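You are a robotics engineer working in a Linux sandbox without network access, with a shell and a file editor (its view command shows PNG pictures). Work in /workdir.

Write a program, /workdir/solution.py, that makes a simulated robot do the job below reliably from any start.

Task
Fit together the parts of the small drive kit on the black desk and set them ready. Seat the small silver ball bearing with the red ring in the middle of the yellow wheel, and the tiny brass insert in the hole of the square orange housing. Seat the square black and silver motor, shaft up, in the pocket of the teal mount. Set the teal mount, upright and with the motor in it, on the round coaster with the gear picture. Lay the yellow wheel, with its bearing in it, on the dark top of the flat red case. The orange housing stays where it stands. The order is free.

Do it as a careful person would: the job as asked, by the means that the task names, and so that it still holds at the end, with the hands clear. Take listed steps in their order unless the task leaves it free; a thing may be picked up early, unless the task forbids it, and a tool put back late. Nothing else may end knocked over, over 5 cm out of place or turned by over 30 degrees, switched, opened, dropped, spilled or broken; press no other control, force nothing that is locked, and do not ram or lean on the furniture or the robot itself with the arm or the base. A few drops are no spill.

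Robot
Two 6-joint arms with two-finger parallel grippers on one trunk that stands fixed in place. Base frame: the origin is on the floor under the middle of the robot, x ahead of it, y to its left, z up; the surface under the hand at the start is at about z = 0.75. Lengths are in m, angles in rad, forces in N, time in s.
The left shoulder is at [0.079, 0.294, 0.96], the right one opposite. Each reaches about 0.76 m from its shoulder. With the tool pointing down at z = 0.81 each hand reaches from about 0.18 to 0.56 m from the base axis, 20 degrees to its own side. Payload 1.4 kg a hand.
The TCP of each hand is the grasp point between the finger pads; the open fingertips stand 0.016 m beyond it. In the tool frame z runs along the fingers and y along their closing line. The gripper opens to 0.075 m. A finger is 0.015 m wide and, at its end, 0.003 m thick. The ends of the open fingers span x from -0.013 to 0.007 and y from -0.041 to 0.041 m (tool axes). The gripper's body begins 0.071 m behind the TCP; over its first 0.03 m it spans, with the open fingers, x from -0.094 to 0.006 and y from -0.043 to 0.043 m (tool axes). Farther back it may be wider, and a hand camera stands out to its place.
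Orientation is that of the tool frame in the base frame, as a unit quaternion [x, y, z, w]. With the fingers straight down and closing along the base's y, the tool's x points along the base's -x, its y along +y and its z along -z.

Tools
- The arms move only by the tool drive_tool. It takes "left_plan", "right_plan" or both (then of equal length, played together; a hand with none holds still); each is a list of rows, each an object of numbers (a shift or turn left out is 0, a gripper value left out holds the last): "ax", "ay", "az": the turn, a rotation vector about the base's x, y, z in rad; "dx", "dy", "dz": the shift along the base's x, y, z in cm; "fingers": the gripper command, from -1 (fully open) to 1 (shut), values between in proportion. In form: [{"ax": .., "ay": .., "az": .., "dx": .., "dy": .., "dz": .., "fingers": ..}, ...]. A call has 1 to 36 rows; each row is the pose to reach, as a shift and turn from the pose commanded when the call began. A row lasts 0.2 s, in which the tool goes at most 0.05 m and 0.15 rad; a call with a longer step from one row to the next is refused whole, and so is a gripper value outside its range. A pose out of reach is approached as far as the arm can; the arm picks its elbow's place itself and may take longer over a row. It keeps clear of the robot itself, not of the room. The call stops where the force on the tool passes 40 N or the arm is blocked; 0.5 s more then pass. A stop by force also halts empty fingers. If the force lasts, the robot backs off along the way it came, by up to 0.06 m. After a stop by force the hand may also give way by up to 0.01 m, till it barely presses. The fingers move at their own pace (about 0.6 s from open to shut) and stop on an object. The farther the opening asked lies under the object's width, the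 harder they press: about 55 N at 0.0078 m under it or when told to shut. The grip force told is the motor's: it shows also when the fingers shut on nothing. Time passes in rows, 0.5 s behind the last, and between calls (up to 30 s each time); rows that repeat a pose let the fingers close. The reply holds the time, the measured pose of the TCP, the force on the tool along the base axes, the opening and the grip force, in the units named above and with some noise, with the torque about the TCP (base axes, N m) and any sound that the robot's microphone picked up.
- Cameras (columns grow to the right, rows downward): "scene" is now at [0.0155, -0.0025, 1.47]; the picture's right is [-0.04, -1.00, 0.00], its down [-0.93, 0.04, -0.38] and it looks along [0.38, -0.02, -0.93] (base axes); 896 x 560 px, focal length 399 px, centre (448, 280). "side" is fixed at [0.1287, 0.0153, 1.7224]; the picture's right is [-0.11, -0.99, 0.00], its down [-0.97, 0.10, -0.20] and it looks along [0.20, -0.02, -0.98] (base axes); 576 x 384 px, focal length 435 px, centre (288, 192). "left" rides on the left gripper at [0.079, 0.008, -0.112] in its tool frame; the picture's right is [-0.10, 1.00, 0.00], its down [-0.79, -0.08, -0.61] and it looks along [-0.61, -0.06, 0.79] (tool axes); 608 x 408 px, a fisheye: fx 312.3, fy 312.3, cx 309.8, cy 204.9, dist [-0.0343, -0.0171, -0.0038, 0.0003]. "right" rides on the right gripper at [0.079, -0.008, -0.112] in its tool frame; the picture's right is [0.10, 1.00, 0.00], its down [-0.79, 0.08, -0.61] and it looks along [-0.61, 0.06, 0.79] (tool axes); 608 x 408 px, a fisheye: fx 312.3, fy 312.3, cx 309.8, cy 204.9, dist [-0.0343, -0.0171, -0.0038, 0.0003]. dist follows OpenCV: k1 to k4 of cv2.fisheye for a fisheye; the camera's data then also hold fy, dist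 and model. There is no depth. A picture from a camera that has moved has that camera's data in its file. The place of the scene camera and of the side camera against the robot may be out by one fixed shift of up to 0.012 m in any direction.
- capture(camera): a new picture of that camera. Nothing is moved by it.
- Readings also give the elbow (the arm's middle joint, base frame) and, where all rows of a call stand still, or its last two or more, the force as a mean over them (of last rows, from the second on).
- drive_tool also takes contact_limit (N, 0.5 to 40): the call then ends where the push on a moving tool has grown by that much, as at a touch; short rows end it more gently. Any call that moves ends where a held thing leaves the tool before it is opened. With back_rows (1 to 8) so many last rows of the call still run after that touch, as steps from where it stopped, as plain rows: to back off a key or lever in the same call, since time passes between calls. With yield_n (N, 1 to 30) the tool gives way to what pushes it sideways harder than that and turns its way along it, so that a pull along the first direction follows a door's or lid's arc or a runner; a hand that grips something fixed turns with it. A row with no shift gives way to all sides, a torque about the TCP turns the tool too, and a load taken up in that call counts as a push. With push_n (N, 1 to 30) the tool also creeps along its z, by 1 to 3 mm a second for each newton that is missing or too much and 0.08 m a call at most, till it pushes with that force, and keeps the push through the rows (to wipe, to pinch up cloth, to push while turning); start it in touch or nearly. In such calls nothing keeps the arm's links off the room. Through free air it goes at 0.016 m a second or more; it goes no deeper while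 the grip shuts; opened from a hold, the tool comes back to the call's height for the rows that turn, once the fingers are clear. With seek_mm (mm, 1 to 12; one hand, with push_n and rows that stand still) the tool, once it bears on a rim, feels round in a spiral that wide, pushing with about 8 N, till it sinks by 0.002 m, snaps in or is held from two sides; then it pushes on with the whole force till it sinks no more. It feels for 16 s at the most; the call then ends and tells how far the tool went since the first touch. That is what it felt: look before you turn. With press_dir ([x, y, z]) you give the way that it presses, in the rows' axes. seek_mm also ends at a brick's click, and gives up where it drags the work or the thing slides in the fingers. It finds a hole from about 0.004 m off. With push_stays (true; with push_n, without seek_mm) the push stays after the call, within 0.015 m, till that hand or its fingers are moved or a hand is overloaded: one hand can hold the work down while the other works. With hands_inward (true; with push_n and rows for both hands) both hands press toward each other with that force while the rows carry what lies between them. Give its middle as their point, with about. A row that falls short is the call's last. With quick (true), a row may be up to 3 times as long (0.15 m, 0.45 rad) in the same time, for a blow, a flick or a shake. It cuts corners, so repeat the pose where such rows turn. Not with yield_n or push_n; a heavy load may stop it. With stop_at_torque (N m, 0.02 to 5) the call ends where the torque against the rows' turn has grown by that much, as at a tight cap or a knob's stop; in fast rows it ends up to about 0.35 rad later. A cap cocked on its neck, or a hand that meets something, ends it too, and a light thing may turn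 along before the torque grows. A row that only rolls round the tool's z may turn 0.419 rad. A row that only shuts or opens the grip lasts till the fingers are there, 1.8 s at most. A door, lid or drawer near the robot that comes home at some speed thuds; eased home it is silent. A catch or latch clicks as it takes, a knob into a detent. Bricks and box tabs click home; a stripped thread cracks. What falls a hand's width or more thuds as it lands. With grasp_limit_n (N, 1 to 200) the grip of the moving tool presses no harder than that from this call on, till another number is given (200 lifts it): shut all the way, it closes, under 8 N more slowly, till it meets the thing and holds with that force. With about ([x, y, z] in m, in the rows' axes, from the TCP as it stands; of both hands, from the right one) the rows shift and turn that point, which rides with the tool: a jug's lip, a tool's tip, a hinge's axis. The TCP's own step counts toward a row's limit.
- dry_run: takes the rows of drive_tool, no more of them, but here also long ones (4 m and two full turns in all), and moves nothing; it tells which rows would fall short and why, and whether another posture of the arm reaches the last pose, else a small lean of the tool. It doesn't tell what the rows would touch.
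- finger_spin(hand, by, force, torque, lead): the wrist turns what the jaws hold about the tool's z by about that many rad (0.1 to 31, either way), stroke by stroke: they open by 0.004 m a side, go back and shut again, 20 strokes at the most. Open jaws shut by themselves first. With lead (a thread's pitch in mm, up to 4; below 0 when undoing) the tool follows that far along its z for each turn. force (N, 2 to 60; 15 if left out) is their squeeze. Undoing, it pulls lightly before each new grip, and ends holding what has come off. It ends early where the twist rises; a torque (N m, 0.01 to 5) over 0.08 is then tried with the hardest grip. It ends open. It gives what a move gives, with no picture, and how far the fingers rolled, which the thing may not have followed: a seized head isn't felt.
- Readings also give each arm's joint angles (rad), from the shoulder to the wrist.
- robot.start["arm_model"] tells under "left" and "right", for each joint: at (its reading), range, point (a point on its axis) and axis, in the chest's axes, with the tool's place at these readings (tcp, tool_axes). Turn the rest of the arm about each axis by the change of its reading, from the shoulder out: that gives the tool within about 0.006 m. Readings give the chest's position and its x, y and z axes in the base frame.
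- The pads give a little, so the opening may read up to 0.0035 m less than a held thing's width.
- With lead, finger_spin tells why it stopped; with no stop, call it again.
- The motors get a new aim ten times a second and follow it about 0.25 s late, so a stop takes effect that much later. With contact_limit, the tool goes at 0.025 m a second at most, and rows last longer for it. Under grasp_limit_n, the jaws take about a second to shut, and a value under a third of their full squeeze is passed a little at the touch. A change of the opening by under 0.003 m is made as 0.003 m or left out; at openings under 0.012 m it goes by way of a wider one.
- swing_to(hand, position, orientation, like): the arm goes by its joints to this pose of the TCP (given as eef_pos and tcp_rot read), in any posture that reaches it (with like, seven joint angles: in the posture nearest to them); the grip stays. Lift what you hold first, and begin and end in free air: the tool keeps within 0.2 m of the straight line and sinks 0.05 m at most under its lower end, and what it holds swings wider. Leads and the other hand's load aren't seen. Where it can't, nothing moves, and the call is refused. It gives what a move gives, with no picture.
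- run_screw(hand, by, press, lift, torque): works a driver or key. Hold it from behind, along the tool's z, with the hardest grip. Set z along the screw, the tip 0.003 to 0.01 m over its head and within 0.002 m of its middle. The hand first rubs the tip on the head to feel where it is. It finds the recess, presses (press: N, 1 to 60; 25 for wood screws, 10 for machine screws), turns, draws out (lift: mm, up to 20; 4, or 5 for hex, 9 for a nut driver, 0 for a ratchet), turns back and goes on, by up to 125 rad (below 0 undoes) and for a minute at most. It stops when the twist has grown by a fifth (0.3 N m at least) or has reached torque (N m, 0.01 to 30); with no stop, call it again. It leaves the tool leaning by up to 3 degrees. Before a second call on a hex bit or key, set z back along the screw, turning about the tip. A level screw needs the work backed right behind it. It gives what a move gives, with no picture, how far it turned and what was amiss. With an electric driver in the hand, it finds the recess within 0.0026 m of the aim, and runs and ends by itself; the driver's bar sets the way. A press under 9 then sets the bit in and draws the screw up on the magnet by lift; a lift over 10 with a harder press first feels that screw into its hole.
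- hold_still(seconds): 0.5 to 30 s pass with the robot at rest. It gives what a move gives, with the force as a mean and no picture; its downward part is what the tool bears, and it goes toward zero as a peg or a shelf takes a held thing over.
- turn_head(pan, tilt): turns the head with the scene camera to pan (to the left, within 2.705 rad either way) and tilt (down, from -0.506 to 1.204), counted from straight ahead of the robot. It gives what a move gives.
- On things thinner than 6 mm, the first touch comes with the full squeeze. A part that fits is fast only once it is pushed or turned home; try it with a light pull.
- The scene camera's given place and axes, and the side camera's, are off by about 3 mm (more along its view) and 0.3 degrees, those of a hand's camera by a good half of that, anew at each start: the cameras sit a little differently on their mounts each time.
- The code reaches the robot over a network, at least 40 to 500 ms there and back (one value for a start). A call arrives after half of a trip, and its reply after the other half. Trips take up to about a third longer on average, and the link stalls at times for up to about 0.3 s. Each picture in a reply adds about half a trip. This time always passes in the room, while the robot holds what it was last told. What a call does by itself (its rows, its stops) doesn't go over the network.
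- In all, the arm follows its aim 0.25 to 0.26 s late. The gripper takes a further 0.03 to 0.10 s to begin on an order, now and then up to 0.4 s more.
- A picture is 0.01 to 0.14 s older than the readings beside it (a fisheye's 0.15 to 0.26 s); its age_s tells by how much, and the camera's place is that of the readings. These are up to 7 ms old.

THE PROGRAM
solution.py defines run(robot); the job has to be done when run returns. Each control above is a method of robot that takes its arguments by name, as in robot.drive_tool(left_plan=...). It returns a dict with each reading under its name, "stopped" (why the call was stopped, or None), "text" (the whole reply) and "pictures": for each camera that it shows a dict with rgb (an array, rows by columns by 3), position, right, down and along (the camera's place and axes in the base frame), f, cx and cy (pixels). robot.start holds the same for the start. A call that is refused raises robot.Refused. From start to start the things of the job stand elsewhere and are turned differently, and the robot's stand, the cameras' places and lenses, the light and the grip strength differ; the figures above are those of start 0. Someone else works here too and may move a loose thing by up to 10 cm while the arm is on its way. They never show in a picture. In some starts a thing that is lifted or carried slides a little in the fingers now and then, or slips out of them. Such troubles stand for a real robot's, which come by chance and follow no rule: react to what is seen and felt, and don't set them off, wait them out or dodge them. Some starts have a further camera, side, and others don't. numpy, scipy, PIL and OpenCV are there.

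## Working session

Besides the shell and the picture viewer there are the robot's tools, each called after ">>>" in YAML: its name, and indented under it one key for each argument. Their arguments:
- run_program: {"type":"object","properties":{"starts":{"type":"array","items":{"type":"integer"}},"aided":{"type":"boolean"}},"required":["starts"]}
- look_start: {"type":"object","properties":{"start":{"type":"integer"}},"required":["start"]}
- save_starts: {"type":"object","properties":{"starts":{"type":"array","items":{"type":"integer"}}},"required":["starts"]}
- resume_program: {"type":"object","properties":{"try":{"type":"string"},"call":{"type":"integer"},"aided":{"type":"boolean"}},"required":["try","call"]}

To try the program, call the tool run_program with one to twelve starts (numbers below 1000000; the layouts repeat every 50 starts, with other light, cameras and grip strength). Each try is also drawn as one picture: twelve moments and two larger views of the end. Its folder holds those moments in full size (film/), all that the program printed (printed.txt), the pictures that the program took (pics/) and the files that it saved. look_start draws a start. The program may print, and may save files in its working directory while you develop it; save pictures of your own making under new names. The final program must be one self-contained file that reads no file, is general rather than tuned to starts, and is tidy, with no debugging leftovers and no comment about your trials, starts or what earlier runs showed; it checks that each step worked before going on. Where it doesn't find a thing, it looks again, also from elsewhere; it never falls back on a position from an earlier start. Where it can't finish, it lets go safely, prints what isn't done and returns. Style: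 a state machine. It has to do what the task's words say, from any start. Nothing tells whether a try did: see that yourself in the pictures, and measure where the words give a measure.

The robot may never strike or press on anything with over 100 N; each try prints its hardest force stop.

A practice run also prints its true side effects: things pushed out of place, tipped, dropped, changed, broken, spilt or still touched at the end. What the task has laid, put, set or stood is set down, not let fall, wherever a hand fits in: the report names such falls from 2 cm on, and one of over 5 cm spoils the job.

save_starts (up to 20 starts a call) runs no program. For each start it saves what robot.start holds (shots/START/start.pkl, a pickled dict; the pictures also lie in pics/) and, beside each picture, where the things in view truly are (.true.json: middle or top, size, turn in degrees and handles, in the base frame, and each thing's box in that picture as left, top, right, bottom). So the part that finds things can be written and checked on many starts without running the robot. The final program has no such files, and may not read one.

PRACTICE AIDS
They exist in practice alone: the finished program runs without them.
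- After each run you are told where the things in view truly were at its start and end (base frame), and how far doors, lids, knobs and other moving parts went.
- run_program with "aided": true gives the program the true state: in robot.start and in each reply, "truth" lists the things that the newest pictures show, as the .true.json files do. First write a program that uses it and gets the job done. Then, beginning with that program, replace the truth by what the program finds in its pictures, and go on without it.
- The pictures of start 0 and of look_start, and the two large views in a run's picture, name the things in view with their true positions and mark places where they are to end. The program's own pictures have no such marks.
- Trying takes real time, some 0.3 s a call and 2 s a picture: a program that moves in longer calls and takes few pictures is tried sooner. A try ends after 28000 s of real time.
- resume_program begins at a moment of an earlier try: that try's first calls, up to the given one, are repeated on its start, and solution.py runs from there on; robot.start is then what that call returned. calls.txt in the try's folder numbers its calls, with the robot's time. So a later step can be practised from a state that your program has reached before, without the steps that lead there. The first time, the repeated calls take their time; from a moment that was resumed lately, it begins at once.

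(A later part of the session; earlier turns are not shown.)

>>> run_program:
  starts: [40,41,42,43,44,45,46,47,48,49]
  aided: false

```text
start 40: the program ran to its end; ended at 313 s after 237 calls; force stops 0; side effects: none; picture: runs/032_start40/film.png
truly, at the start (base frame, m): ball bearing middle [0.468, 0.129, 0.753], turned -59.0 degrees; idler wheel middle [0.331, 0.159, 0.758], turned -116.0 degrees; threaded insert middle [0.444, 0.031, 0.754], turned 21.0 degrees; sensor housing middle [0.357, 0.073, 0.762], turned -62.0 degrees; stepper motor middle [0.365, -0.153, 0.78], turned 163.0 degrees; motor mount middle [0.328, -0.046, 0.762], turned 10.0 degrees; coaster middle [0.477, -0.088, 0.754], turned -88.0 degrees; memory card case middle [0.581, 0.133, 0.76], turned -123.0 degrees; mouse mat middle [0.482, 0.42, 0.751], turned -48.0 degrees; moon lamp middle [0.735, -0.135, 0.893], turned -60.0 degrees; computer mouse middle [0.52, 0.46, 0.771], turned -40.0 degrees
truly, at the end (base frame, m): ball bearing middle [0.584, 0.133, 0.786], turned -40.0 degrees; idler wheel middle [0.583, 0.133, 0.778], turned -82.0 degrees; threaded insert middle [0.357, 0.072, 0.774], turned -25.0 degrees; sensor housing middle [0.357, 0.073, 0.762], turned -62.0 degrees; stepper motor middle [0.481, -0.087, 0.793], turned 166.0 degrees; motor mount middle [0.482, -0.087, 0.77], turned 75.0 degrees; coaster middle [0.477, -0.088, 0.754], turned -88.0 degrees; memory card case middle [0.581, 0.133, 0.76], turned -123.0 degrees; mouse mat middle [0.482, 0.42, 0.751], turned -48.0 degrees; computer mouse middle [0.52, 0.46, 0.771], turned -40.0 degrees; keyboard enter key middle [0.292, 0.708, 0.772], slid to -0.0 (shut 0.0, open 0.002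); small printer print head middle [0.56, -0.505, 0.778], slid to 0.0 (shut -0.135, open 0.005); keyboard escape key middle [0.318, 0.738, 0.772], slid to -0.0 (shut 0.0, open 0.002); small printer arm middle [0.581, -0.51, 0.777], slid to -0.0003 (shut -0.112, open 0.08); keyboard middle [0.222, 0.76, 0.762], turned -41.0 degrees; round sign middle [0.5, -0.435, 0.626], turned -90.0 degrees
truly, parts that move: keyboard enter key slides from 0 (shut) to 2 (open) mm: -0 at the start, -0 to -0 on the way, -0 at the end; keyboard escape key slides from 0 (shut) to 2 (open) mm: -0 at the start, -0 to -0 on the way, -0 at the end; keyboard space key slides from 0 (shut) to 2 (open) mm: -0 at the start, -0 to -0 on the way, -0 at the end; wide monitor power button slides from 0 (shut) to 2 (open) mm: -0 at the start, -0 to -0 on the way, -0 at the end; small printer print head slides from -135 (shut) to 5 (open) mm: 0 at the start, 0 to 0 on the way, 0 at the end; small printer arm slides from -112 (shut) to 80 (open) mm: -0.3 at the start, -0.3 to -0.3 on the way, -0.3 at the end; upright monitor power button slides from 0 (shut) to 2 (open) mm: -0 at the start, -0 to -0 on the way, -0 at the end; moon lamp power button slides from 0 (shut) to 2 (open) mm: -0 at the start, -0 to -0 on the way, -0 at the end
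The kit is fitted together and set ready.

start 41: the program ran to its end; ended at 361 s after 273 calls; force stops 1, the hardest at 40 N; side effects: none; picture: runs/032_start41/film.png
truly, at the start (base frame, m): ball bearing middle [0.522, 0.077, 0.753], turned 14.0 degrees; idler wheel middle [0.394, 0.096, 0.758], turned -58.0 degrees; sensor housing middle [0.425, 0.002, 0.762], turned -44.0 degrees; stepper motor middle [0.386, -0.253, 0.78], turned 89.0 degrees; motor mount middle [0.466, -0.147, 0.762], turned 146.0 degrees; coaster middle [0.6, -0.07, 0.754], turned 0.0 degrees; memory card case middle [0.643, 0.069, 0.76], turned -177.0 degrees; keyboard enter key middle [0.342, 0.658, 0.772], slid to -0.0 (shut 0.0, open 0.002); keyboard escape key middle [0.368, 0.688, 0.772], slid to -0.0 (shut 0.0, open 0.002); keyboard middle [0.272, 0.71, 0.762], turned -41.0 degrees; keyboard space key middle [0.2, 0.719, 0.772], slid to -0.0 (shut 0.0, open 0.002); mouse mat middle [0.532, 0.37, 0.751], turned -48.0 degrees; computer mouse middle [0.57, 0.41, 0.771], turned -40.0 degrees; keyboard shift key middle [0.133, 0.778, 0.772], slid to -0.0 (shut 0.0, open 0.002); wide monitor power button middle [0.697, 0.521, 0.924], slid to -0.0 (shut 0.0, open 0.002)
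truly, at the end (base frame, m): ball bearing middle [0.372, -0.064, 0.766], turned 97.0 degrees; idler wheel middle [0.371, -0.063, 0.758], turned 17.0 degrees; threaded insert middle [0.429, 0.004, 0.774], turned -84.0 degrees; sensor housing middle [0.427, 0.003, 0.762], turned -44.0 degrees; stepper motor middle [0.602, -0.067, 0.793], turned -149.0 degrees; motor mount middle [0.603, -0.068, 0.77], turned -149.0 degrees; coaster middle [0.6, -0.07, 0.754], turned 0.0 degrees; memory card case middle [0.643, 0.069, 0.76], turned -177.0 degrees; keyboard enter key middle [0.342, 0.658, 0.772], slid to -0.0 (shut 0.0, open 0.002); keyboard space key middle [0.2, 0.719, 0.772], slid to -0.0 (shut 0.0, open 0.002); keyboard middle [0.272, 0.71, 0.762], turned -41.0 degrees; mouse mat middle [0.532, 0.37, 0.751], turned -48.0 degrees; computer mouse middle [0.57, 0.41, 0.771], turned -40.0 degrees; small printer print head middle [0.61, -0.555, 0.778], slid to 0.0 (shut -0.135, open 0.005)
truly, parts that move: keyboard enter key slides from 0 (shut) to 2 (open) mm: -0 at the start, -0 to -0 on the way, -0 at the end; keyboard escape key slides from 0 (shut) to 2 (open) mm: -0 at the start, -0 to -0 on the way, -0 at the end; keyboard space key slides from 0 (shut) to 2 (open) mm: -0 at the start, -0 to -0 on the way, -0 at the end; keyboard shift key slides from 0 (shut) to 2 (open) mm: -0 at the start, -0 to -0 on the way, -0 at the end; wide monitor power button slides from 0 (shut) to 2 (open) mm: -0 at the start, -0 to -0 on the way, -0 at the end; small printer print head slides from -135 (shut) to 5 (open) mm: 0 at the start, 0 to 0 on the way, 0 at the end; upright monitor power button slides from 0 (shut) to 2 (open) mm: -0 at the start, -0 to -0 on the way,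 -0 at the end; small printer bed slides from -10 (shut) to 120 (open) mm: -0 at the start, -0 to -0 on the way, -0 at the end
Not done: the wheel is not on the case.

start 42: the program ran to its end; ended at 305 s after 219 calls; force stops 0; side effects: none; picture: runs/032_start42/film.png
truly, at the start (base frame, m): ball bearing middle [0.496, 0.132, 0.753], turned -34.0 degrees; idler wheel middle [0.454, 0.044, 0.758], turned 163.0 degrees; threaded insert middle [0.445, 0.133, 0.754], turned -26.0 degrees; sensor housing middle [0.384, 0.01, 0.762], turned 8.0 degrees; stepper motor middle [0.465, -0.237, 0.78], turned -149.0 degrees; motor mount middle [0.396, -0.074, 0.762], turned -174.0 degrees; coaster middle [0.512, -0.097, 0.754], turned -175.0 degrees; memory card case middle [0.586, 0.063, 0.76], turned 84.0 degrees; keyboard enter key middle [0.292, 0.658, 0.772], slid to -0.0 (shut 0.0, open 0.002); keyboard escape key middle [0.318, 0.688, 0.772], slid to -0.0 (shut 0.0, open 0.002); mouse mat middle [0.482, 0.37, 0.751], turned -48.0 degrees; keyboard middle [0.222, 0.71, 0.762], turned -41.0 degrees; computer mouse middle [0.52, 0.41, 0.771], turned -40.0 degrees; keyboard space key middle [0.15, 0.719, 0.772], slid to -0.0 (shut 0.0, open 0.002); wide monitor power button middle [0.647, 0.521, 0.924], slid to -0.0 (shut 0.0, open 0.002); keyboard shift key middle [0.083, 0.778, 0.772], slid to -0.0 (shut 0.0, open 0.002)
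truly, at the end (base frame, m): ball bearing middle [0.59, 0.062, 0.786], turned -31.0 degrees; idler wheel middle [0.589, 0.062, 0.778], turned 179.0 degrees; threaded insert middle [0.383, 0.009, 0.774], turned -41.0 degrees; sensor housing middle [0.384, 0.01, 0.762], turned 8.0 degrees; stepper motor middle [0.515, -0.096, 0.793], turned -75.0 degrees; motor mount middle [0.516, -0.097, 0.77], turned -75.0 degrees; coaster middle [0.512, -0.097, 0.754], turned -175.0 degrees; memory card case middle [0.586, 0.063, 0.76], turned 84.0 degrees; keyboard enter key middle [0.292, 0.658, 0.772], slid to -0.0 (shut 0.0, open 0.002); mouse mat middle [0.482, 0.37, 0.751], turned -48.0 degrees; computer mouse middle [0.52, 0.41, 0.771], turned -40.0 degrees; keyboard escape key middle [0.318, 0.688, 0.772], slid to -0.0 (shut 0.0, open 0.002); keyboard middle [0.222, 0.71, 0.762], turned -41.0 degrees; keyboard space key middle [0.15, 0.719, 0.772], slid to -0.0 (shut 0.0, open 0.002); small printer print head middle [0.56, -0.555, 0.778], slid to 0.0 (shut -0.135, open 0.005); wide monitor power button middle [0.647, 0.521, 0.924], slid to -0.0 (shut 0.0, open 0.002)
truly, parts that move: keyboard enter key slides from 0 (shut) to 2 (open) mm: -0 at the start, -0 to -0 on the way, -0 at the end; keyboard escape key slides from 0 (shut) to 2 (open) mm: -0 at the start, -0 to -0 on the way, -0 at the end; keyboard space key slides from 0 (shut) to 2 (open) mm: -0 at the start, -0 to -0 on the way, -0 at the end; wide monitor power button slides from 0 (shut) to 2 (open) mm: -0 at the start, -0 to -0 on the way, -0 at the end; keyboard shift key slides from 0 (shut) to 2 (open) mm: -0 at the start, -0 to -0 on the way, -0 at the end; small printer print head slides from -135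 (shut) to 5 (open) mm: 0 at the start, 0 to 0 on the way, 0 at the end; small printer arm slides from -112 (shut) to 80 (open) mm: -0.3 at the start, -0.3 to -0.3 on the way, -0.3 at the end; upright monitor power button slides from 0 (shut) to 2 (open) mm: -0 at the start, -0 to -0 on the way, -0 at the end
The kit is fitted together and set ready.

start 43: the program ran to its end; ended at 382 s after 276 calls; force stops 0; side effects: none; picture: runs/032_start43/film.png
truly, at the start (base frame, m): ball bearing middle [0.603, -0.011, 0.753], turned -167.0 degrees; idler wheel middle [0.412, 0.108, 0.758], turned 175.0 degrees; sensor housing middle [0.375, -0.015, 0.762], turned 109.0 degrees; stepper motor middle [0.497, -0.265, 0.78], turned 47.0 degrees; motor mount middle [0.425, -0.115, 0.762], turned 148.0 degrees; coaster middle [0.554, -0.131, 0.754], turned 8.0 degrees; memory card case middle [0.627, 0.102, 0.76], turned -14.0 degrees; mouse mat middle [0.532, 0.37, 0.751], turned -48.0 degrees; computer mouse middle [0.57, 0.41, 0.771], turned -40.0 degrees
truly, at the end (base frame, m): ball bearing middle [0.632, 0.101, 0.786], turned -144.0 degrees; idler wheel middle [0.632, 0.102, 0.778], turned -158.0 degrees; threaded insert middle [0.38, -0.022, 0.774], turned 74.0 degrees; sensor housing middle [0.379, -0.02, 0.762], turned 110.0 degrees; stepper motor middle [0.558, -0.132, 0.793], turned -150.0 degrees; motor mount middle [0.558, -0.131, 0.77], turned -60.0 degrees; coaster middle [0.554, -0.131, 0.754], turned 8.0 degrees; memory card case middle [0.627, 0.102, 0.76], turned -14.0 degrees; keyboard enter key middle [0.342, 0.658, 0.772], slid to -0.0 (shut 0.0, open 0.002); keyboard escape key middle [0.368, 0.688, 0.772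], slid to -0.0 (shut 0.0, open 0.002); mouse mat middle [0.532, 0.37, 0.751], turned -48.0 degrees; keyboard middle [0.272, 0.71, 0.762], turned -41.0 degrees; keyboard space key middle [0.2, 0.719, 0.772], slid to -0.0 (shut 0.0, open 0.002); computer mouse middle [0.57, 0.41, 0.771], turned -40.0 degrees; small printer print head middle [0.61, -0.555, 0.778], slid to 0.0 (shut -0.135, open 0.005); keyboard shift key middle [0.133, 0.778, 0.772], slid to -0.0 (shut 0.0, open 0.002)
truly, parts that move: keyboard enter key slides from 0 (shut) to 2 (open) mm: -0 at the start, -0 to -0 on the way, -0 at the end; keyboard escape key slides from 0 (shut) to 2 (open) mm: -0 at the start, -0 to -0 on the way, -0 at the end; keyboard space key slides from 0 (shut) to 2 (open) mm: -0 at the start, -0 to -0 on the way, -0 at the end; keyboard shift key slides from 0 (shut) to 2 (open) mm: -0 at the start, -0 to -0 on the way, -0 at the end; small printer print head slides from -135 (shut) to 5 (open) mm: 0 at the start, 0 to 0 on the way, 0 at the end; upright monitor power button slides from 0 (shut) to 2 (open) mm: -0 at the start, -0 to -0 on the way, -0 at the end; moon lamp power button slides from 0 (shut) to 2 (open) mm: -0 at the start, -0 to -0 on the way, -0 at the end; small printer bed slides from -10 (shut) to 120 (open) mm: -0 at the start, -0 to -0 on the way, -0 at the end
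The kit is fitted together and set ready.

start 44: the program ran to its end; ended at 420 s after 249 calls; force stops 0; side effects: none; picture: runs/032_start44/film.png
truly, at the start (base frame, m): ball bearing middle [0.498, 0.066, 0.753], turned 44.0 degrees; idler wheel middle [0.417, 0.171, 0.758], turned 98.0 degrees; sensor housing middle [0.368, 0.064, 0.762], turned 28.0 degrees; stepper motor middle [0.437, -0.128, 0.78], turned -38.0 degrees; motor mount middle [0.509, -0.014, 0.762], turned 178.0 degrees; coaster middle [0.539, -0.115, 0.754], turned 10.0 degrees; memory card case middle [0.639, 0.154, 0.76], turned -179.0 degrees; mouse mat middle [0.532, 0.42, 0.751], turned -48.0 degrees; computer mouse middle [0.57, 0.46, 0.771], turned -40.0 degrees
truly, at the end (base frame, m): ball bearing middle [0.642, 0.154, 0.786], turned 165.0 degrees; idler wheel middle [0.642, 0.154, 0.778], turned 128.0 degrees; threaded insert middle [0.37, 0.064, 0.774], turned -66.0 degrees; sensor housing middle [0.369, 0.065, 0.762], turned 28.0 degrees; stepper motor middle [0.542, -0.114, 0.793], turned -75.0 degrees; motor mount middle [0.542, -0.115, 0.77], turned -165.0 degrees; coaster middle [0.539, -0.115, 0.754], turned 10.0 degrees; memory card case middle [0.639, 0.154, 0.76], turned -179.0 degrees; mouse mat middle [0.532, 0.42, 0.751], turned -48.0 degrees; keyboard enter key middle [0.342, 0.708, 0.772], slid to -0.0 (shut 0.0, open 0.002); computer mouse middle [0.57, 0.46, 0.771], turned -40.0 degrees; keyboard escape key middle [0.368, 0.738, 0.772], slid to -0.0 (shut 0.0, open 0.002); keyboard middle [0.272, 0.76, 0.762], turned -41.0 degrees; keyboard space key middle [0.2, 0.769, 0.772], slid to -0.0 (shut 0.0, open 0.002); small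 printer print head middle [0.61, -0.505, 0.778], slid to 0.0 (shut -0.135, open 0.005); small printer arm middle [0.631, -0.51, 0.777], slid to -0.0003 (shut -0.112, open 0.08)
truly, parts that move: keyboard enter key slides from 0 (shut) to 2 (open) mm: -0 at the start, -0 to -0 on the way, -0 at the end; keyboard escape key slides from 0 (shut) to 2 (open) mm: -0 at the start, -0 to -0 on the way, -0 at the end; keyboard space key slides from 0 (shut) to 2 (open) mm: -0 at the start, -0 to -0 on the way, -0 at the end; small printer print head slides from -135 (shut) to 5 (open) mm: 0 at the start, 0 to 0 on the way, 0 at the end; small printer arm slides from -112 (shut) to 80 (open) mm: -0.3 at the start, -0.3 to -0.3 on the way, -0.3 at the end; upright monitor power button slides from 0 (shut) to 2 (open) mm: -0 at the start, -0 to -0 on the way, -0 at the end; moon lamp power button slides from 0 (shut) to 2 (open) mm: -0 at the start, -0 to -0 on the way, -0 at the end; small printer bed slides from -10 (shut) to 120 (open) mm: -0 at the start, -0 to -0 on the way, -0 at the end
The kit is fitted together and set ready.

start 45: the program ran to its end; ended at 296 s after 215 calls; force stops 0; side effects: none; picture: runs/032_start45/film.png
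truly, at the start (base frame, m): ball bearing middle [0.475, 0.117, 0.753], turned -109.0 degrees; idler wheel middle [0.33, 0.166, 0.758], turned 44.0 degrees; sensor housing middle [0.405, 0.14, 0.762], turned -178.0 degrees; stepper motor middle [0.488, -0.202, 0.78], turned 2.0 degrees; motor mount middle [0.334, -0.122, 0.762], turned -41.0 degrees; coaster middle [0.465, -0.031, 0.754], turned 10.0 degrees; memory card case middle [0.578, 0.111, 0.76], turned -55.0 degrees; mouse mat middle [0.482, 0.42, 0.751], turned -48.0 degrees; computer mouse middle [0.52, 0.46, 0.771], turned -40.0 degrees; marker pen middle [0.728, 0.077, 0.845], turned 0.0 degrees
truly, at the end (base frame, m): ball bearing middle [0.579, 0.11, 0.786], turned -153.0 degrees; idler wheel middle [0.578, 0.11, 0.778], turned 29.0 degrees; threaded insert middle [0.404, 0.14, 0.774], turned -39.0 degrees; sensor housing middle [0.405, 0.14, 0.762], turned -178.0 degrees; stepper motor middle [0.465, -0.029, 0.793], turned 60.0 degrees; motor mount middle [0.465, -0.03, 0.77], turned -30.0 degrees; coaster middle [0.465, -0.031, 0.754], turned 10.0 degrees; memory card case middle [0.578, 0.111, 0.76], turned -55.0 degrees; mouse mat middle [0.482, 0.42, 0.751], turned -48.0 degrees; computer mouse middle [0.52, 0.46, 0.771], turned -40.0 degrees; keyboard enter key middle [0.292, 0.708, 0.772], slid to -0.0 (shut 0.0, open 0.002); small printer print head middle [0.56, -0.505, 0.778], slid to 0.0 (shut -0.135, open 0.005); keyboard escape key middle [0.318, 0.738, 0.772], slid to -0.0 (shut 0.0, open 0.002); small printer arm middle [0.581, -0.51, 0.777], slid to -0.0003 (shut -0.112, open 0.08); keyboard middle [0.222, 0.76, 0.762], turned -41.0 degrees; keyboard space key middle [0.15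, 0.769, 0.772], slid to -0.0 (shut 0.0, open 0.002)
truly, parts that move: keyboard enter key slides from 0 (shut) to 2 (open) mm: -0 at the start, -0 to -0 on the way, -0 at the end; keyboard escape key slides from 0 (shut) to 2 (open) mm: -0 at the start, -0 to -0 on the way, -0 at the end; keyboard space key slides from 0 (shut) to 2 (open) mm: -0 at the start, -0 to -0 on the way, -0 at the end; wide monitor power button slides from 0 (shut) to 2 (open) mm: -0 at the start, -0 to -0 on the way, -0 at the end; small printer print head slides from -135 (shut) to 5 (open) mm: 0 at the start, 0 to 0 on the way, 0 at the end; small printer arm slides from -112 (shut) to 80 (open) mm: -0.3 at the start, -0.3 to -0.3 on the way, -0.3 at the end; upright monitor power button slides from 0 (shut) to 2 (open) mm: -0 at the start, -0 to -0 on the way, -0 at the end; moon lamp power button slides from 0 (shut) to 2 (open) mm: -0 at the start, -0 to -0 on the way, -0 at the end
The kit is fitted together and set ready.

start 46: the program ran to its end; ended at 319 s after 210 calls; force stops 0; side effects: none; picture: runs/032_start46/film.png
truly, at the start (base frame, m): ball bearing middle [0.443, 0.009, 0.753], turned -4.0 degrees; idler wheel middle [0.413, 0.091, 0.758], turned 131.0 degrees; sensor housing middle [0.37, 0.02, 0.762], turned 0.0 degrees; stepper motor middle [0.512, -0.191, 0.78], turned 114.0 degrees; motor mount middle [0.349, -0.083, 0.762], turned 144.0 degrees; coaster middle [0.488, -0.089, 0.754], turned 12.0 degrees; memory card case middle [0.595, 0.096, 0.76], turned -29.0 degrees; mouse mat middle [0.482, 0.37, 0.751], turned -48.0 degrees; computer mouse middle [0.52, 0.41, 0.771], turned -40.0 degrees; moon lamp middle [0.735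, -0.185, 0.893], turned -60.0 degrees
truly, at the end (base frame, m): ball bearing middle [0.598, 0.096, 0.786], turned 101.0 degrees; idler wheel middle [0.598, 0.096, 0.778], turned 162.0 degrees; threaded insert middle [0.373, 0.016, 0.774], turned -5.0 degrees; sensor housing middle [0.372, 0.018, 0.762], turned 0.0 degrees; stepper motor middle [0.489, -0.09, 0.793], turned -119.0 degrees; motor mount middle [0.488, -0.09, 0.77], turned 150.0 degrees; coaster middle [0.488, -0.089, 0.754], turned 12.0 degrees; memory card case middle [0.595, 0.096, 0.76], turned -29.0 degrees; keyboard enter key middle [0.292, 0.658, 0.772], slid to -0.0 (shut 0.0, open 0.002); mouse mat middle [0.482, 0.37, 0.751], turned -48.0 degrees; computer mouse middle [0.52, 0.41, 0.771], turned -40.0 degrees; keyboard escape key middle [0.318, 0.688, 0.772], slid to -0.0 (shut 0.0, open 0.002); keyboard middle [0.222, 0.71, 0.762], turned -41.0 degrees; keyboard space key middle [0.15, 0.719, 0.772], slid to -0.0 (shut 0.0, open 0.002); small printer print head middle [0.56, -0.555, 0.778], slid to 0.0 (shut -0.135, open 0.005); small printer arm middle [0.581, -0.56, 0.777], slid to -0.0003 (shut -0.112, open 0.08)
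truly, parts that move: keyboard enter key slides from 0 (shut) to 2 (open) mm: -0 at the start, -0 to -0 on the way, -0 at the end; keyboard escape key slides from 0 (shut) to 2 (open) mm: -0 at the start, -0 to -0 on the way, -0 at the end; wide monitor power button slides from 0 (shut) to 2 (open) mm: -0 at the start, -0 to -0 on the way, -0 at the end; small printer print head slides from -135 (shut) to 5 (open) mm: 0 at the start, 0 to 0 on the way, 0 at the end; small printer arm slides from -112 (shut) to 80 (open) mm: -0.3 at the start, -0.3 to -0.3 on the way, -0.3 at the end; moon lamp power button slides from 0 (shut) to 2 (open) mm: -0 at the start, -0 to -0 on the way, -0 at the end; upright monitor power button slides from 0 (shut) to 2 (open) mm: -0 at the start, -0 to -0 on the way, -0 at the end; keyboard space key slides from 0 (shut) to 2 (open) mm: -0 at the start, -0 to -0 on the way, -0 at the end
The kit is fitted together and set ready.

start 47: the program ran to its end; ended at 354 s after 260 calls; force stops 0; side effects: none; picture: runs/032_start47/film.png
truly, at the start (base frame, m): ball bearing middle [0.44, 0.147, 0.753], turned -19.0 degrees; idler wheel middle [0.289, 0.073, 0.758], turned -96.0 degrees; threaded insert middle [0.391, 0.082, 0.754], turned 97.0 degrees; sensor housing middle [0.403, 0.019, 0.762], turned 102.0 degrees; stepper motor middle [0.324, -0.196, 0.78], turned 4.0 degrees; motor mount middle [0.369, -0.092, 0.762], turned 25.0 degrees; coaster middle [0.5, -0.02, 0.754], turned 0.0 degrees; memory card case middle [0.518, 0.078, 0.76], turned -1.0 degrees; mouse mat middle [0.432, 0.42, 0.751], turned -48.0 degrees; computer mouse middle [0.47, 0.46, 0.771], turned -40.0 degrees; keyboard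 enter key middle [0.242, 0.708, 0.772], slid to -0.0 (shut 0.0, open 0.002); moon lamp power button middle [0.638, -0.162, 0.806], slid to -0.0 (shut 0.0, open 0.002); wide monitor power button middle [0.597, 0.571, 0.924], slid to -0.0 (shut 0.0, open 0.002); keyboard escape key middle [0.268, 0.738, 0.772], slid to -0.0 (shut 0.0, open 0.002); moon lamp middle [0.685, -0.135, 0.893], turned -60.0 degrees; keyboard middle [0.172, 0.76, 0.762], turned -41.0 degrees
truly, at the end (base frame, m): ball bearing middle [0.518, 0.079, 0.786], turned -153.0 degrees; idler wheel middle [0.519, 0.079, 0.778], turned -171.0 degrees; threaded insert middle [0.403, 0.021, 0.774], turned 143.0 degrees; sensor housing middle [0.404, 0.021, 0.762], turned 102.0 degrees; stepper motor middle [0.501, -0.019, 0.793], turned 30.0 degrees; motor mount middle [0.501, -0.021, 0.77], turned 30.0 degrees; coaster middle [0.5, -0.02, 0.754], turned 0.0 degrees; memory card case middle [0.518, 0.078, 0.76], turned -1.0 degrees; mouse mat middle [0.432, 0.42, 0.751], turned -48.0 degrees; computer mouse middle [0.47, 0.46, 0.771], turned -40.0 degrees; small printer print head middle [0.51, -0.505, 0.778], slid to 0.0 (shut -0.135, open 0.005); keyboard enter key middle [0.242, 0.708, 0.772], slid to -0.0 (shut 0.0, open 0.002); small printer arm middle [0.531, -0.51, 0.777], slid to -0.0003 (shut -0.112, open 0.08); wide monitor power button middle [0.597, 0.571, 0.924], slid to -0.0 (shut 0.0, open 0.002); round sign middle [0.45, -0.435, 0.626], turned -90.0 degrees; small printer bed middle [0.454, -0.435, 0.619], slid to -0.0 (shut -0.01, open 0.12)
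truly, parts that move: keyboard enter key slides from 0 (shut) to 2 (open) mm: -0 at the start, -0 to -0 on the way, -0 at the end; moon lamp power button slides from 0 (shut) to 2 (open) mm: -0 at the start, -0 to -0 on the way, -0 at the end; wide monitor power button slides from 0 (shut) to 2 (open) mm: -0 at the start, -0 to -0 on the way, -0 at the end; keyboard escape key slides from 0 (shut) to 2 (open) mm: -0 at the start, -0 to -0 on the way, -0 at the end; small printer print head slides from -135 (shut) to 5 (open) mm: 0 at the start, 0 to 0 on the way, 0 at the end; small printer arm slides from -112 (shut) to 80 (open) mm: -0.3 at the start, -0.3 to -0.3 on the way, -0.3 at the end; upright monitor power button slides from 0 (shut) to 2 (open) mm: -0 at the start, -0 to -0 on the way, -0 at the end; small printer bed slides from -10 (shut) to 120 (open) mm: -0 at the start, -0 to -0 on the way, -0 at the end
The kit is fitted together and set ready.

start 48: the program ran to its end; ended at 285 s after 200 calls; force stops 0; side effects: none; picture: runs/032_start48/film.png
truly, at the start (base frame, m): ball bearing middle [0.433, 0.149, 0.753], turned -127.0 degrees; idler wheel middle [0.322, 0.158, 0.758], turned -81.0 degrees; threaded insert middle [0.499, 0.15, 0.754], turned -168.0 degrees; sensor housing middle [0.365, 0.088, 0.762], turned 79.0 degrees; stepper motor middle [0.367, -0.167, 0.78], turned -167.0 degrees; motor mount middle [0.404, -0.055, 0.762], turned 176.0 degrees; coaster middle [0.518, -0.024, 0.754], turned -93.0 degrees; memory card case middle [0.592, 0.129, 0.76], turned -109.0 degrees; mouse mat middle [0.482, 0.42, 0.751], turned -48.0 degrees; computer mouse middle [0.52, 0.46, 0.771], turned -40.0 degrees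; moon lamp middle [0.735, -0.135, 0.893], turned -60.0 degrees; marker pen middle [0.728, 0.077, 0.845], turned 0.0 degrees; wide monitor power button middle [0.647, 0.571, 0.924], slid to -0.0 (shut 0.0, open 0.002)
truly, at the end (base frame, m): ball bearing middle [0.593, 0.13, 0.786], turned -111.0 degrees; idler wheel middle [0.594, 0.13, 0.778], turned -50.0 degrees; threaded insert middle [0.365, 0.087, 0.774], turned 132.0 degrees; sensor housing middle [0.365, 0.088, 0.762], turned 79.0 degrees; stepper motor middle [0.518, -0.022, 0.793], turned -150.0 degrees; motor mount middle [0.519, -0.023, 0.77], turned -149.0 degrees; coaster middle [0.519, -0.023, 0.754], turned -94.0 degrees; memory card case middle [0.592, 0.129, 0.76], turned -109.0 degrees; mouse mat middle [0.482, 0.42, 0.751], turned -48.0 degrees; computer mouse middle [0.52, 0.46, 0.771], turned -40.0 degrees; keyboard enter key middle [0.292, 0.708, 0.772], slid to -0.0 (shut 0.0, open 0.002); small printer print head middle [0.56, -0.505, 0.778], slid to 0.0 (shut -0.135, open 0.005); keyboard escape key middle [0.318, 0.738, 0.772], slid to -0.0 (shut 0.0, open 0.002); small printer arm middle [0.581, -0.51, 0.777], slid to -0.0003 (shut -0.112, open 0.08); keyboard middle [0.222, 0.76, 0.762], turned -41.0 degrees; keyboard space key middle [0.15, 0.769, 0.772], slid to -0.0 (shut 0.0, open 0.002)
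truly, parts that move: wide monitor power button slides from 0 (shut) to 2 (open) mm: -0 at the start, -0 to -0 on the way, -0 at the end; keyboard enter key slides from 0 (shut) to 2 (open) mm: -0 at the start, -0 to -0 on the way, -0 at the end; keyboard escape key slides from 0 (shut) to 2 (open) mm: -0 at the start, -0 to -0 on the way, -0 at the end; keyboard space key slides from 0 (shut) to 2 (open) mm: -0 at the start, -0 to -0 on the way, -0 at the end; small printer print head slides from -135 (shut) to 5 (open) mm: 0 at the start, 0 to 0 on the way, 0 at the end; small printer arm slides from -112 (shut) to 80 (open) mm: -0.3 at the start, -0.3 to -0.3 on the way, -0.3 at the end; upright monitor power button slides from 0 (shut) to 2 (open) mm: -0 at the start, -0 to -0 on the way, -0 at the end; moon lamp power button slides from 0 (shut) to 2 (open) mm: -0 at the start, -0 to -0 on the way, -0 at the end
The kit is fitted together and set ready.

start 49: the program ran to its end; ended at 381 s after 242 calls; force stops 0; side effects: none; picture: runs/032_start49/film.png
truly, at the start (base frame, m): ball bearing middle [0.39, 0.215, 0.753], turned -111.0 degrees; idler wheel middle [0.311, 0.233, 0.758], turned -4.0 degrees; threaded insert middle [0.467, 0.201, 0.754], turned 24.0 degrees; sensor housing middle [0.388, 0.133, 0.762], turned -150.0 degrees; stepper motor middle [0.411, -0.167, 0.78], turned 111.0 degrees; motor mount middle [0.324, -0.033, 0.762], turned 3.0 degrees; coaster middle [0.508, -0.037, 0.754], turned 20.0 degrees; memory card case middle [0.564, 0.186, 0.76], turned -100.0 degrees; mouse mat middle [0.482, 0.47, 0.751], turned -48.0 degrees; computer mouse middle [0.52, 0.51, 0.771], turned -40.0 degrees
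truly, at the end (base frame, m): ball bearing middle [0.566, 0.184, 0.786], turned -64.0 degrees; idler wheel middle [0.565, 0.184, 0.778], turned 27.0 degrees; threaded insert middle [0.391, 0.135, 0.774], turned 5.0 degrees; sensor housing middle [0.391, 0.135, 0.762], turned -154.0 degrees; stepper motor middle [0.506, -0.04, 0.793], turned -45.0 degrees; motor mount middle [0.506, -0.04, 0.77], turned 137.0 degrees; coaster middle [0.508, -0.037, 0.754], turned 20.0 degrees; memory card case middle [0.564, 0.186, 0.76], turned -100.0 degrees; mouse mat middle [0.482, 0.47, 0.751], turned -48.0 degrees; computer mouse middle [0.52, 0.51, 0.771], turned -40.0 degrees; small printer print head middle [0.56, -0.455, 0.778], slid to 0.0 (shut -0.135, open 0.005); small printer arm middle [0.581, -0.46, 0.777], slid to -0.0003 (shut -0.112, open 0.08); keyboard enter key middle [0.292, 0.758, 0.772], slid to -0.0 (shut 0.0, open 0.002); keyboard escape key middle [0.318, 0.788, 0.772], slid to -0.0 (shut 0.0, open 0.002); round sign middle [0.5, -0.385, 0.626], turned -90.0 degrees; small printer start button middle [0.46, -0.498, 0.604], slid to -0.0 (shut 0.0, open 0.002)
truly, parts that move: keyboard enter key slides from 0 (shut) to 2 (open) mm: -0 at the start, -0 to -0 on the way, -0 at the end; keyboard escape key slides from 0 (shut) to 2 (open) mm: -0 at the start, -0 to -0 on the way, -0 at the end; wide monitor power button slides from 0 (shut) to 2 (open) mm: -0 at the start, -0 to -0 on the way, -0 at the end; small printer print head slides from -135 (shut) to 5 (open) mm: 0 at the start, 0 to 0 on the way, 0 at the end; small printer arm slides from -112 (shut) to 80 (open) mm: -0.3 at the start, -0.3 to -0.3 on the way, -0.3 at the end; small printer start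 button slides from 0 (shut) to 2 (open) mm: -0 at the start, -0 to -0 on the way, -0 at the end; upright monitor power button slides from 0 (shut) to 2 (open) mm: -0 at the start, -0 to -0 on the way, -0 at the end; moon lamp power button slides from 0 (shut) to 2 (open) mm: -0 at the start, -0 to -0 on the way, -0 at the end
The kit is fitted together and set ready.
```

View /workdir/runs/032_start41/film.png

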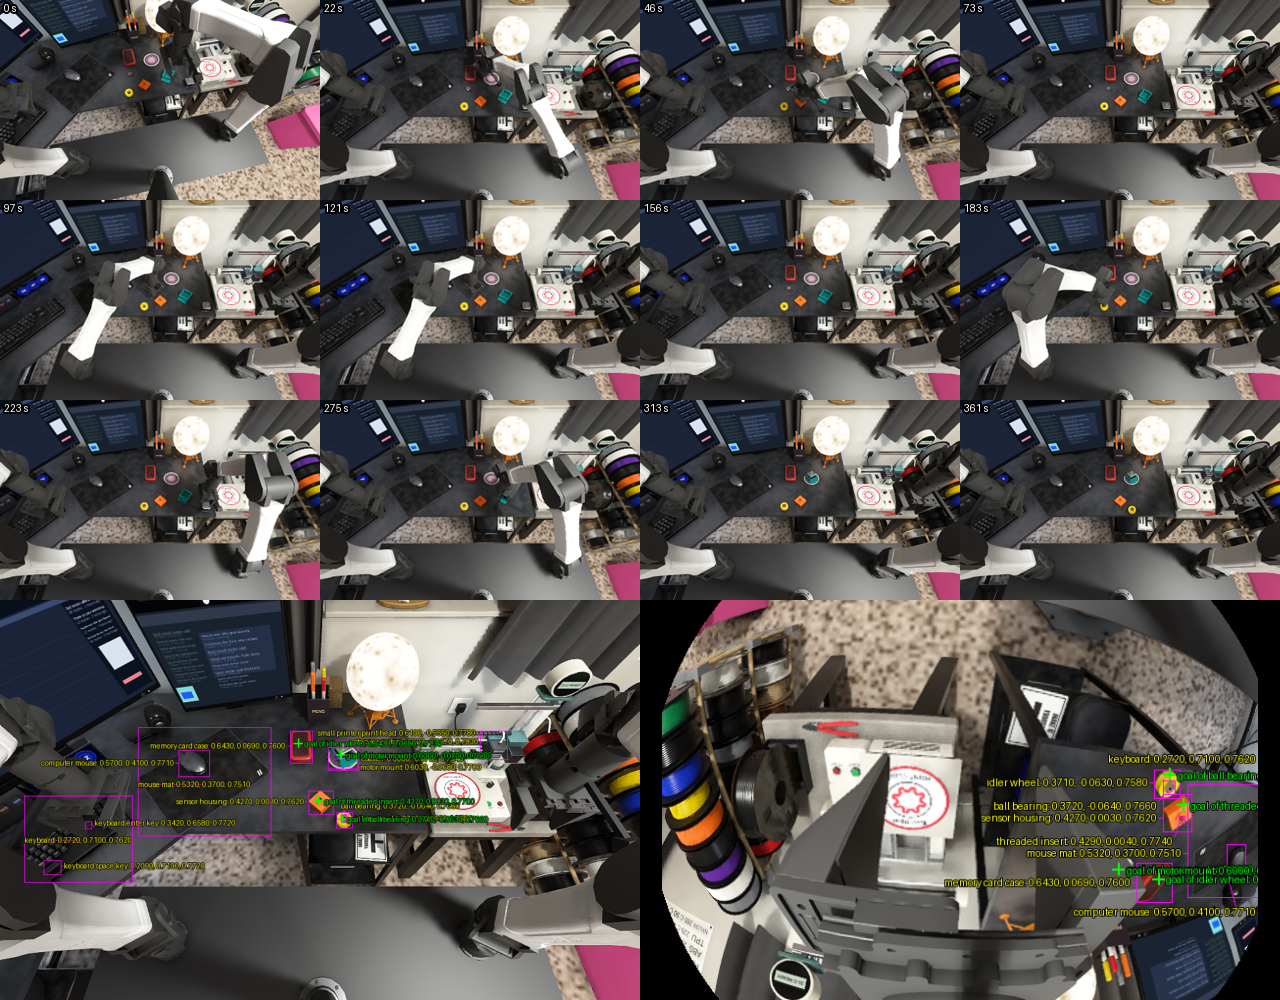

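```bash
cd /workdir
cp solution.py final_032.py; ls runs/032_start41 runs/032_start41/film; ls runs/032_start41/pics | wc -l; cat runs/032_start41/printed.txt; cut -c1-150 runs/032_start41/calls.txt | sed -n 1,15p
```

```text
runs/032_start41:
calls.txt
film
film.png
pics
printed.txt
solution.py

runs/032_start41/film:
00_0s.png
01_22s.png
02_46s.png
03_73s.png
04_97s.png
05_121s.png
06_156s.png
07_183s.png
08_223s.png
09_275s.png
10_313s.png
11_361s.png
192
Not done: the wheel is not on the case.
1 1.2 s turn_head
2 3.0 s drive_tool
3 6.6 s drive_tool
4 6.6 s capture
5 15.9 s drive_tool
6 16.0 s capture
7 17.1 s drive_tool
8 19.1 s drive_tool
9 19.1 s capture
10 20.8 s drive_tool
11 20.9 s capture
12 22.4 s drive_tool
13 22.4 s capture
14 23.5 s drive_tool
15 23.6 s capture
```

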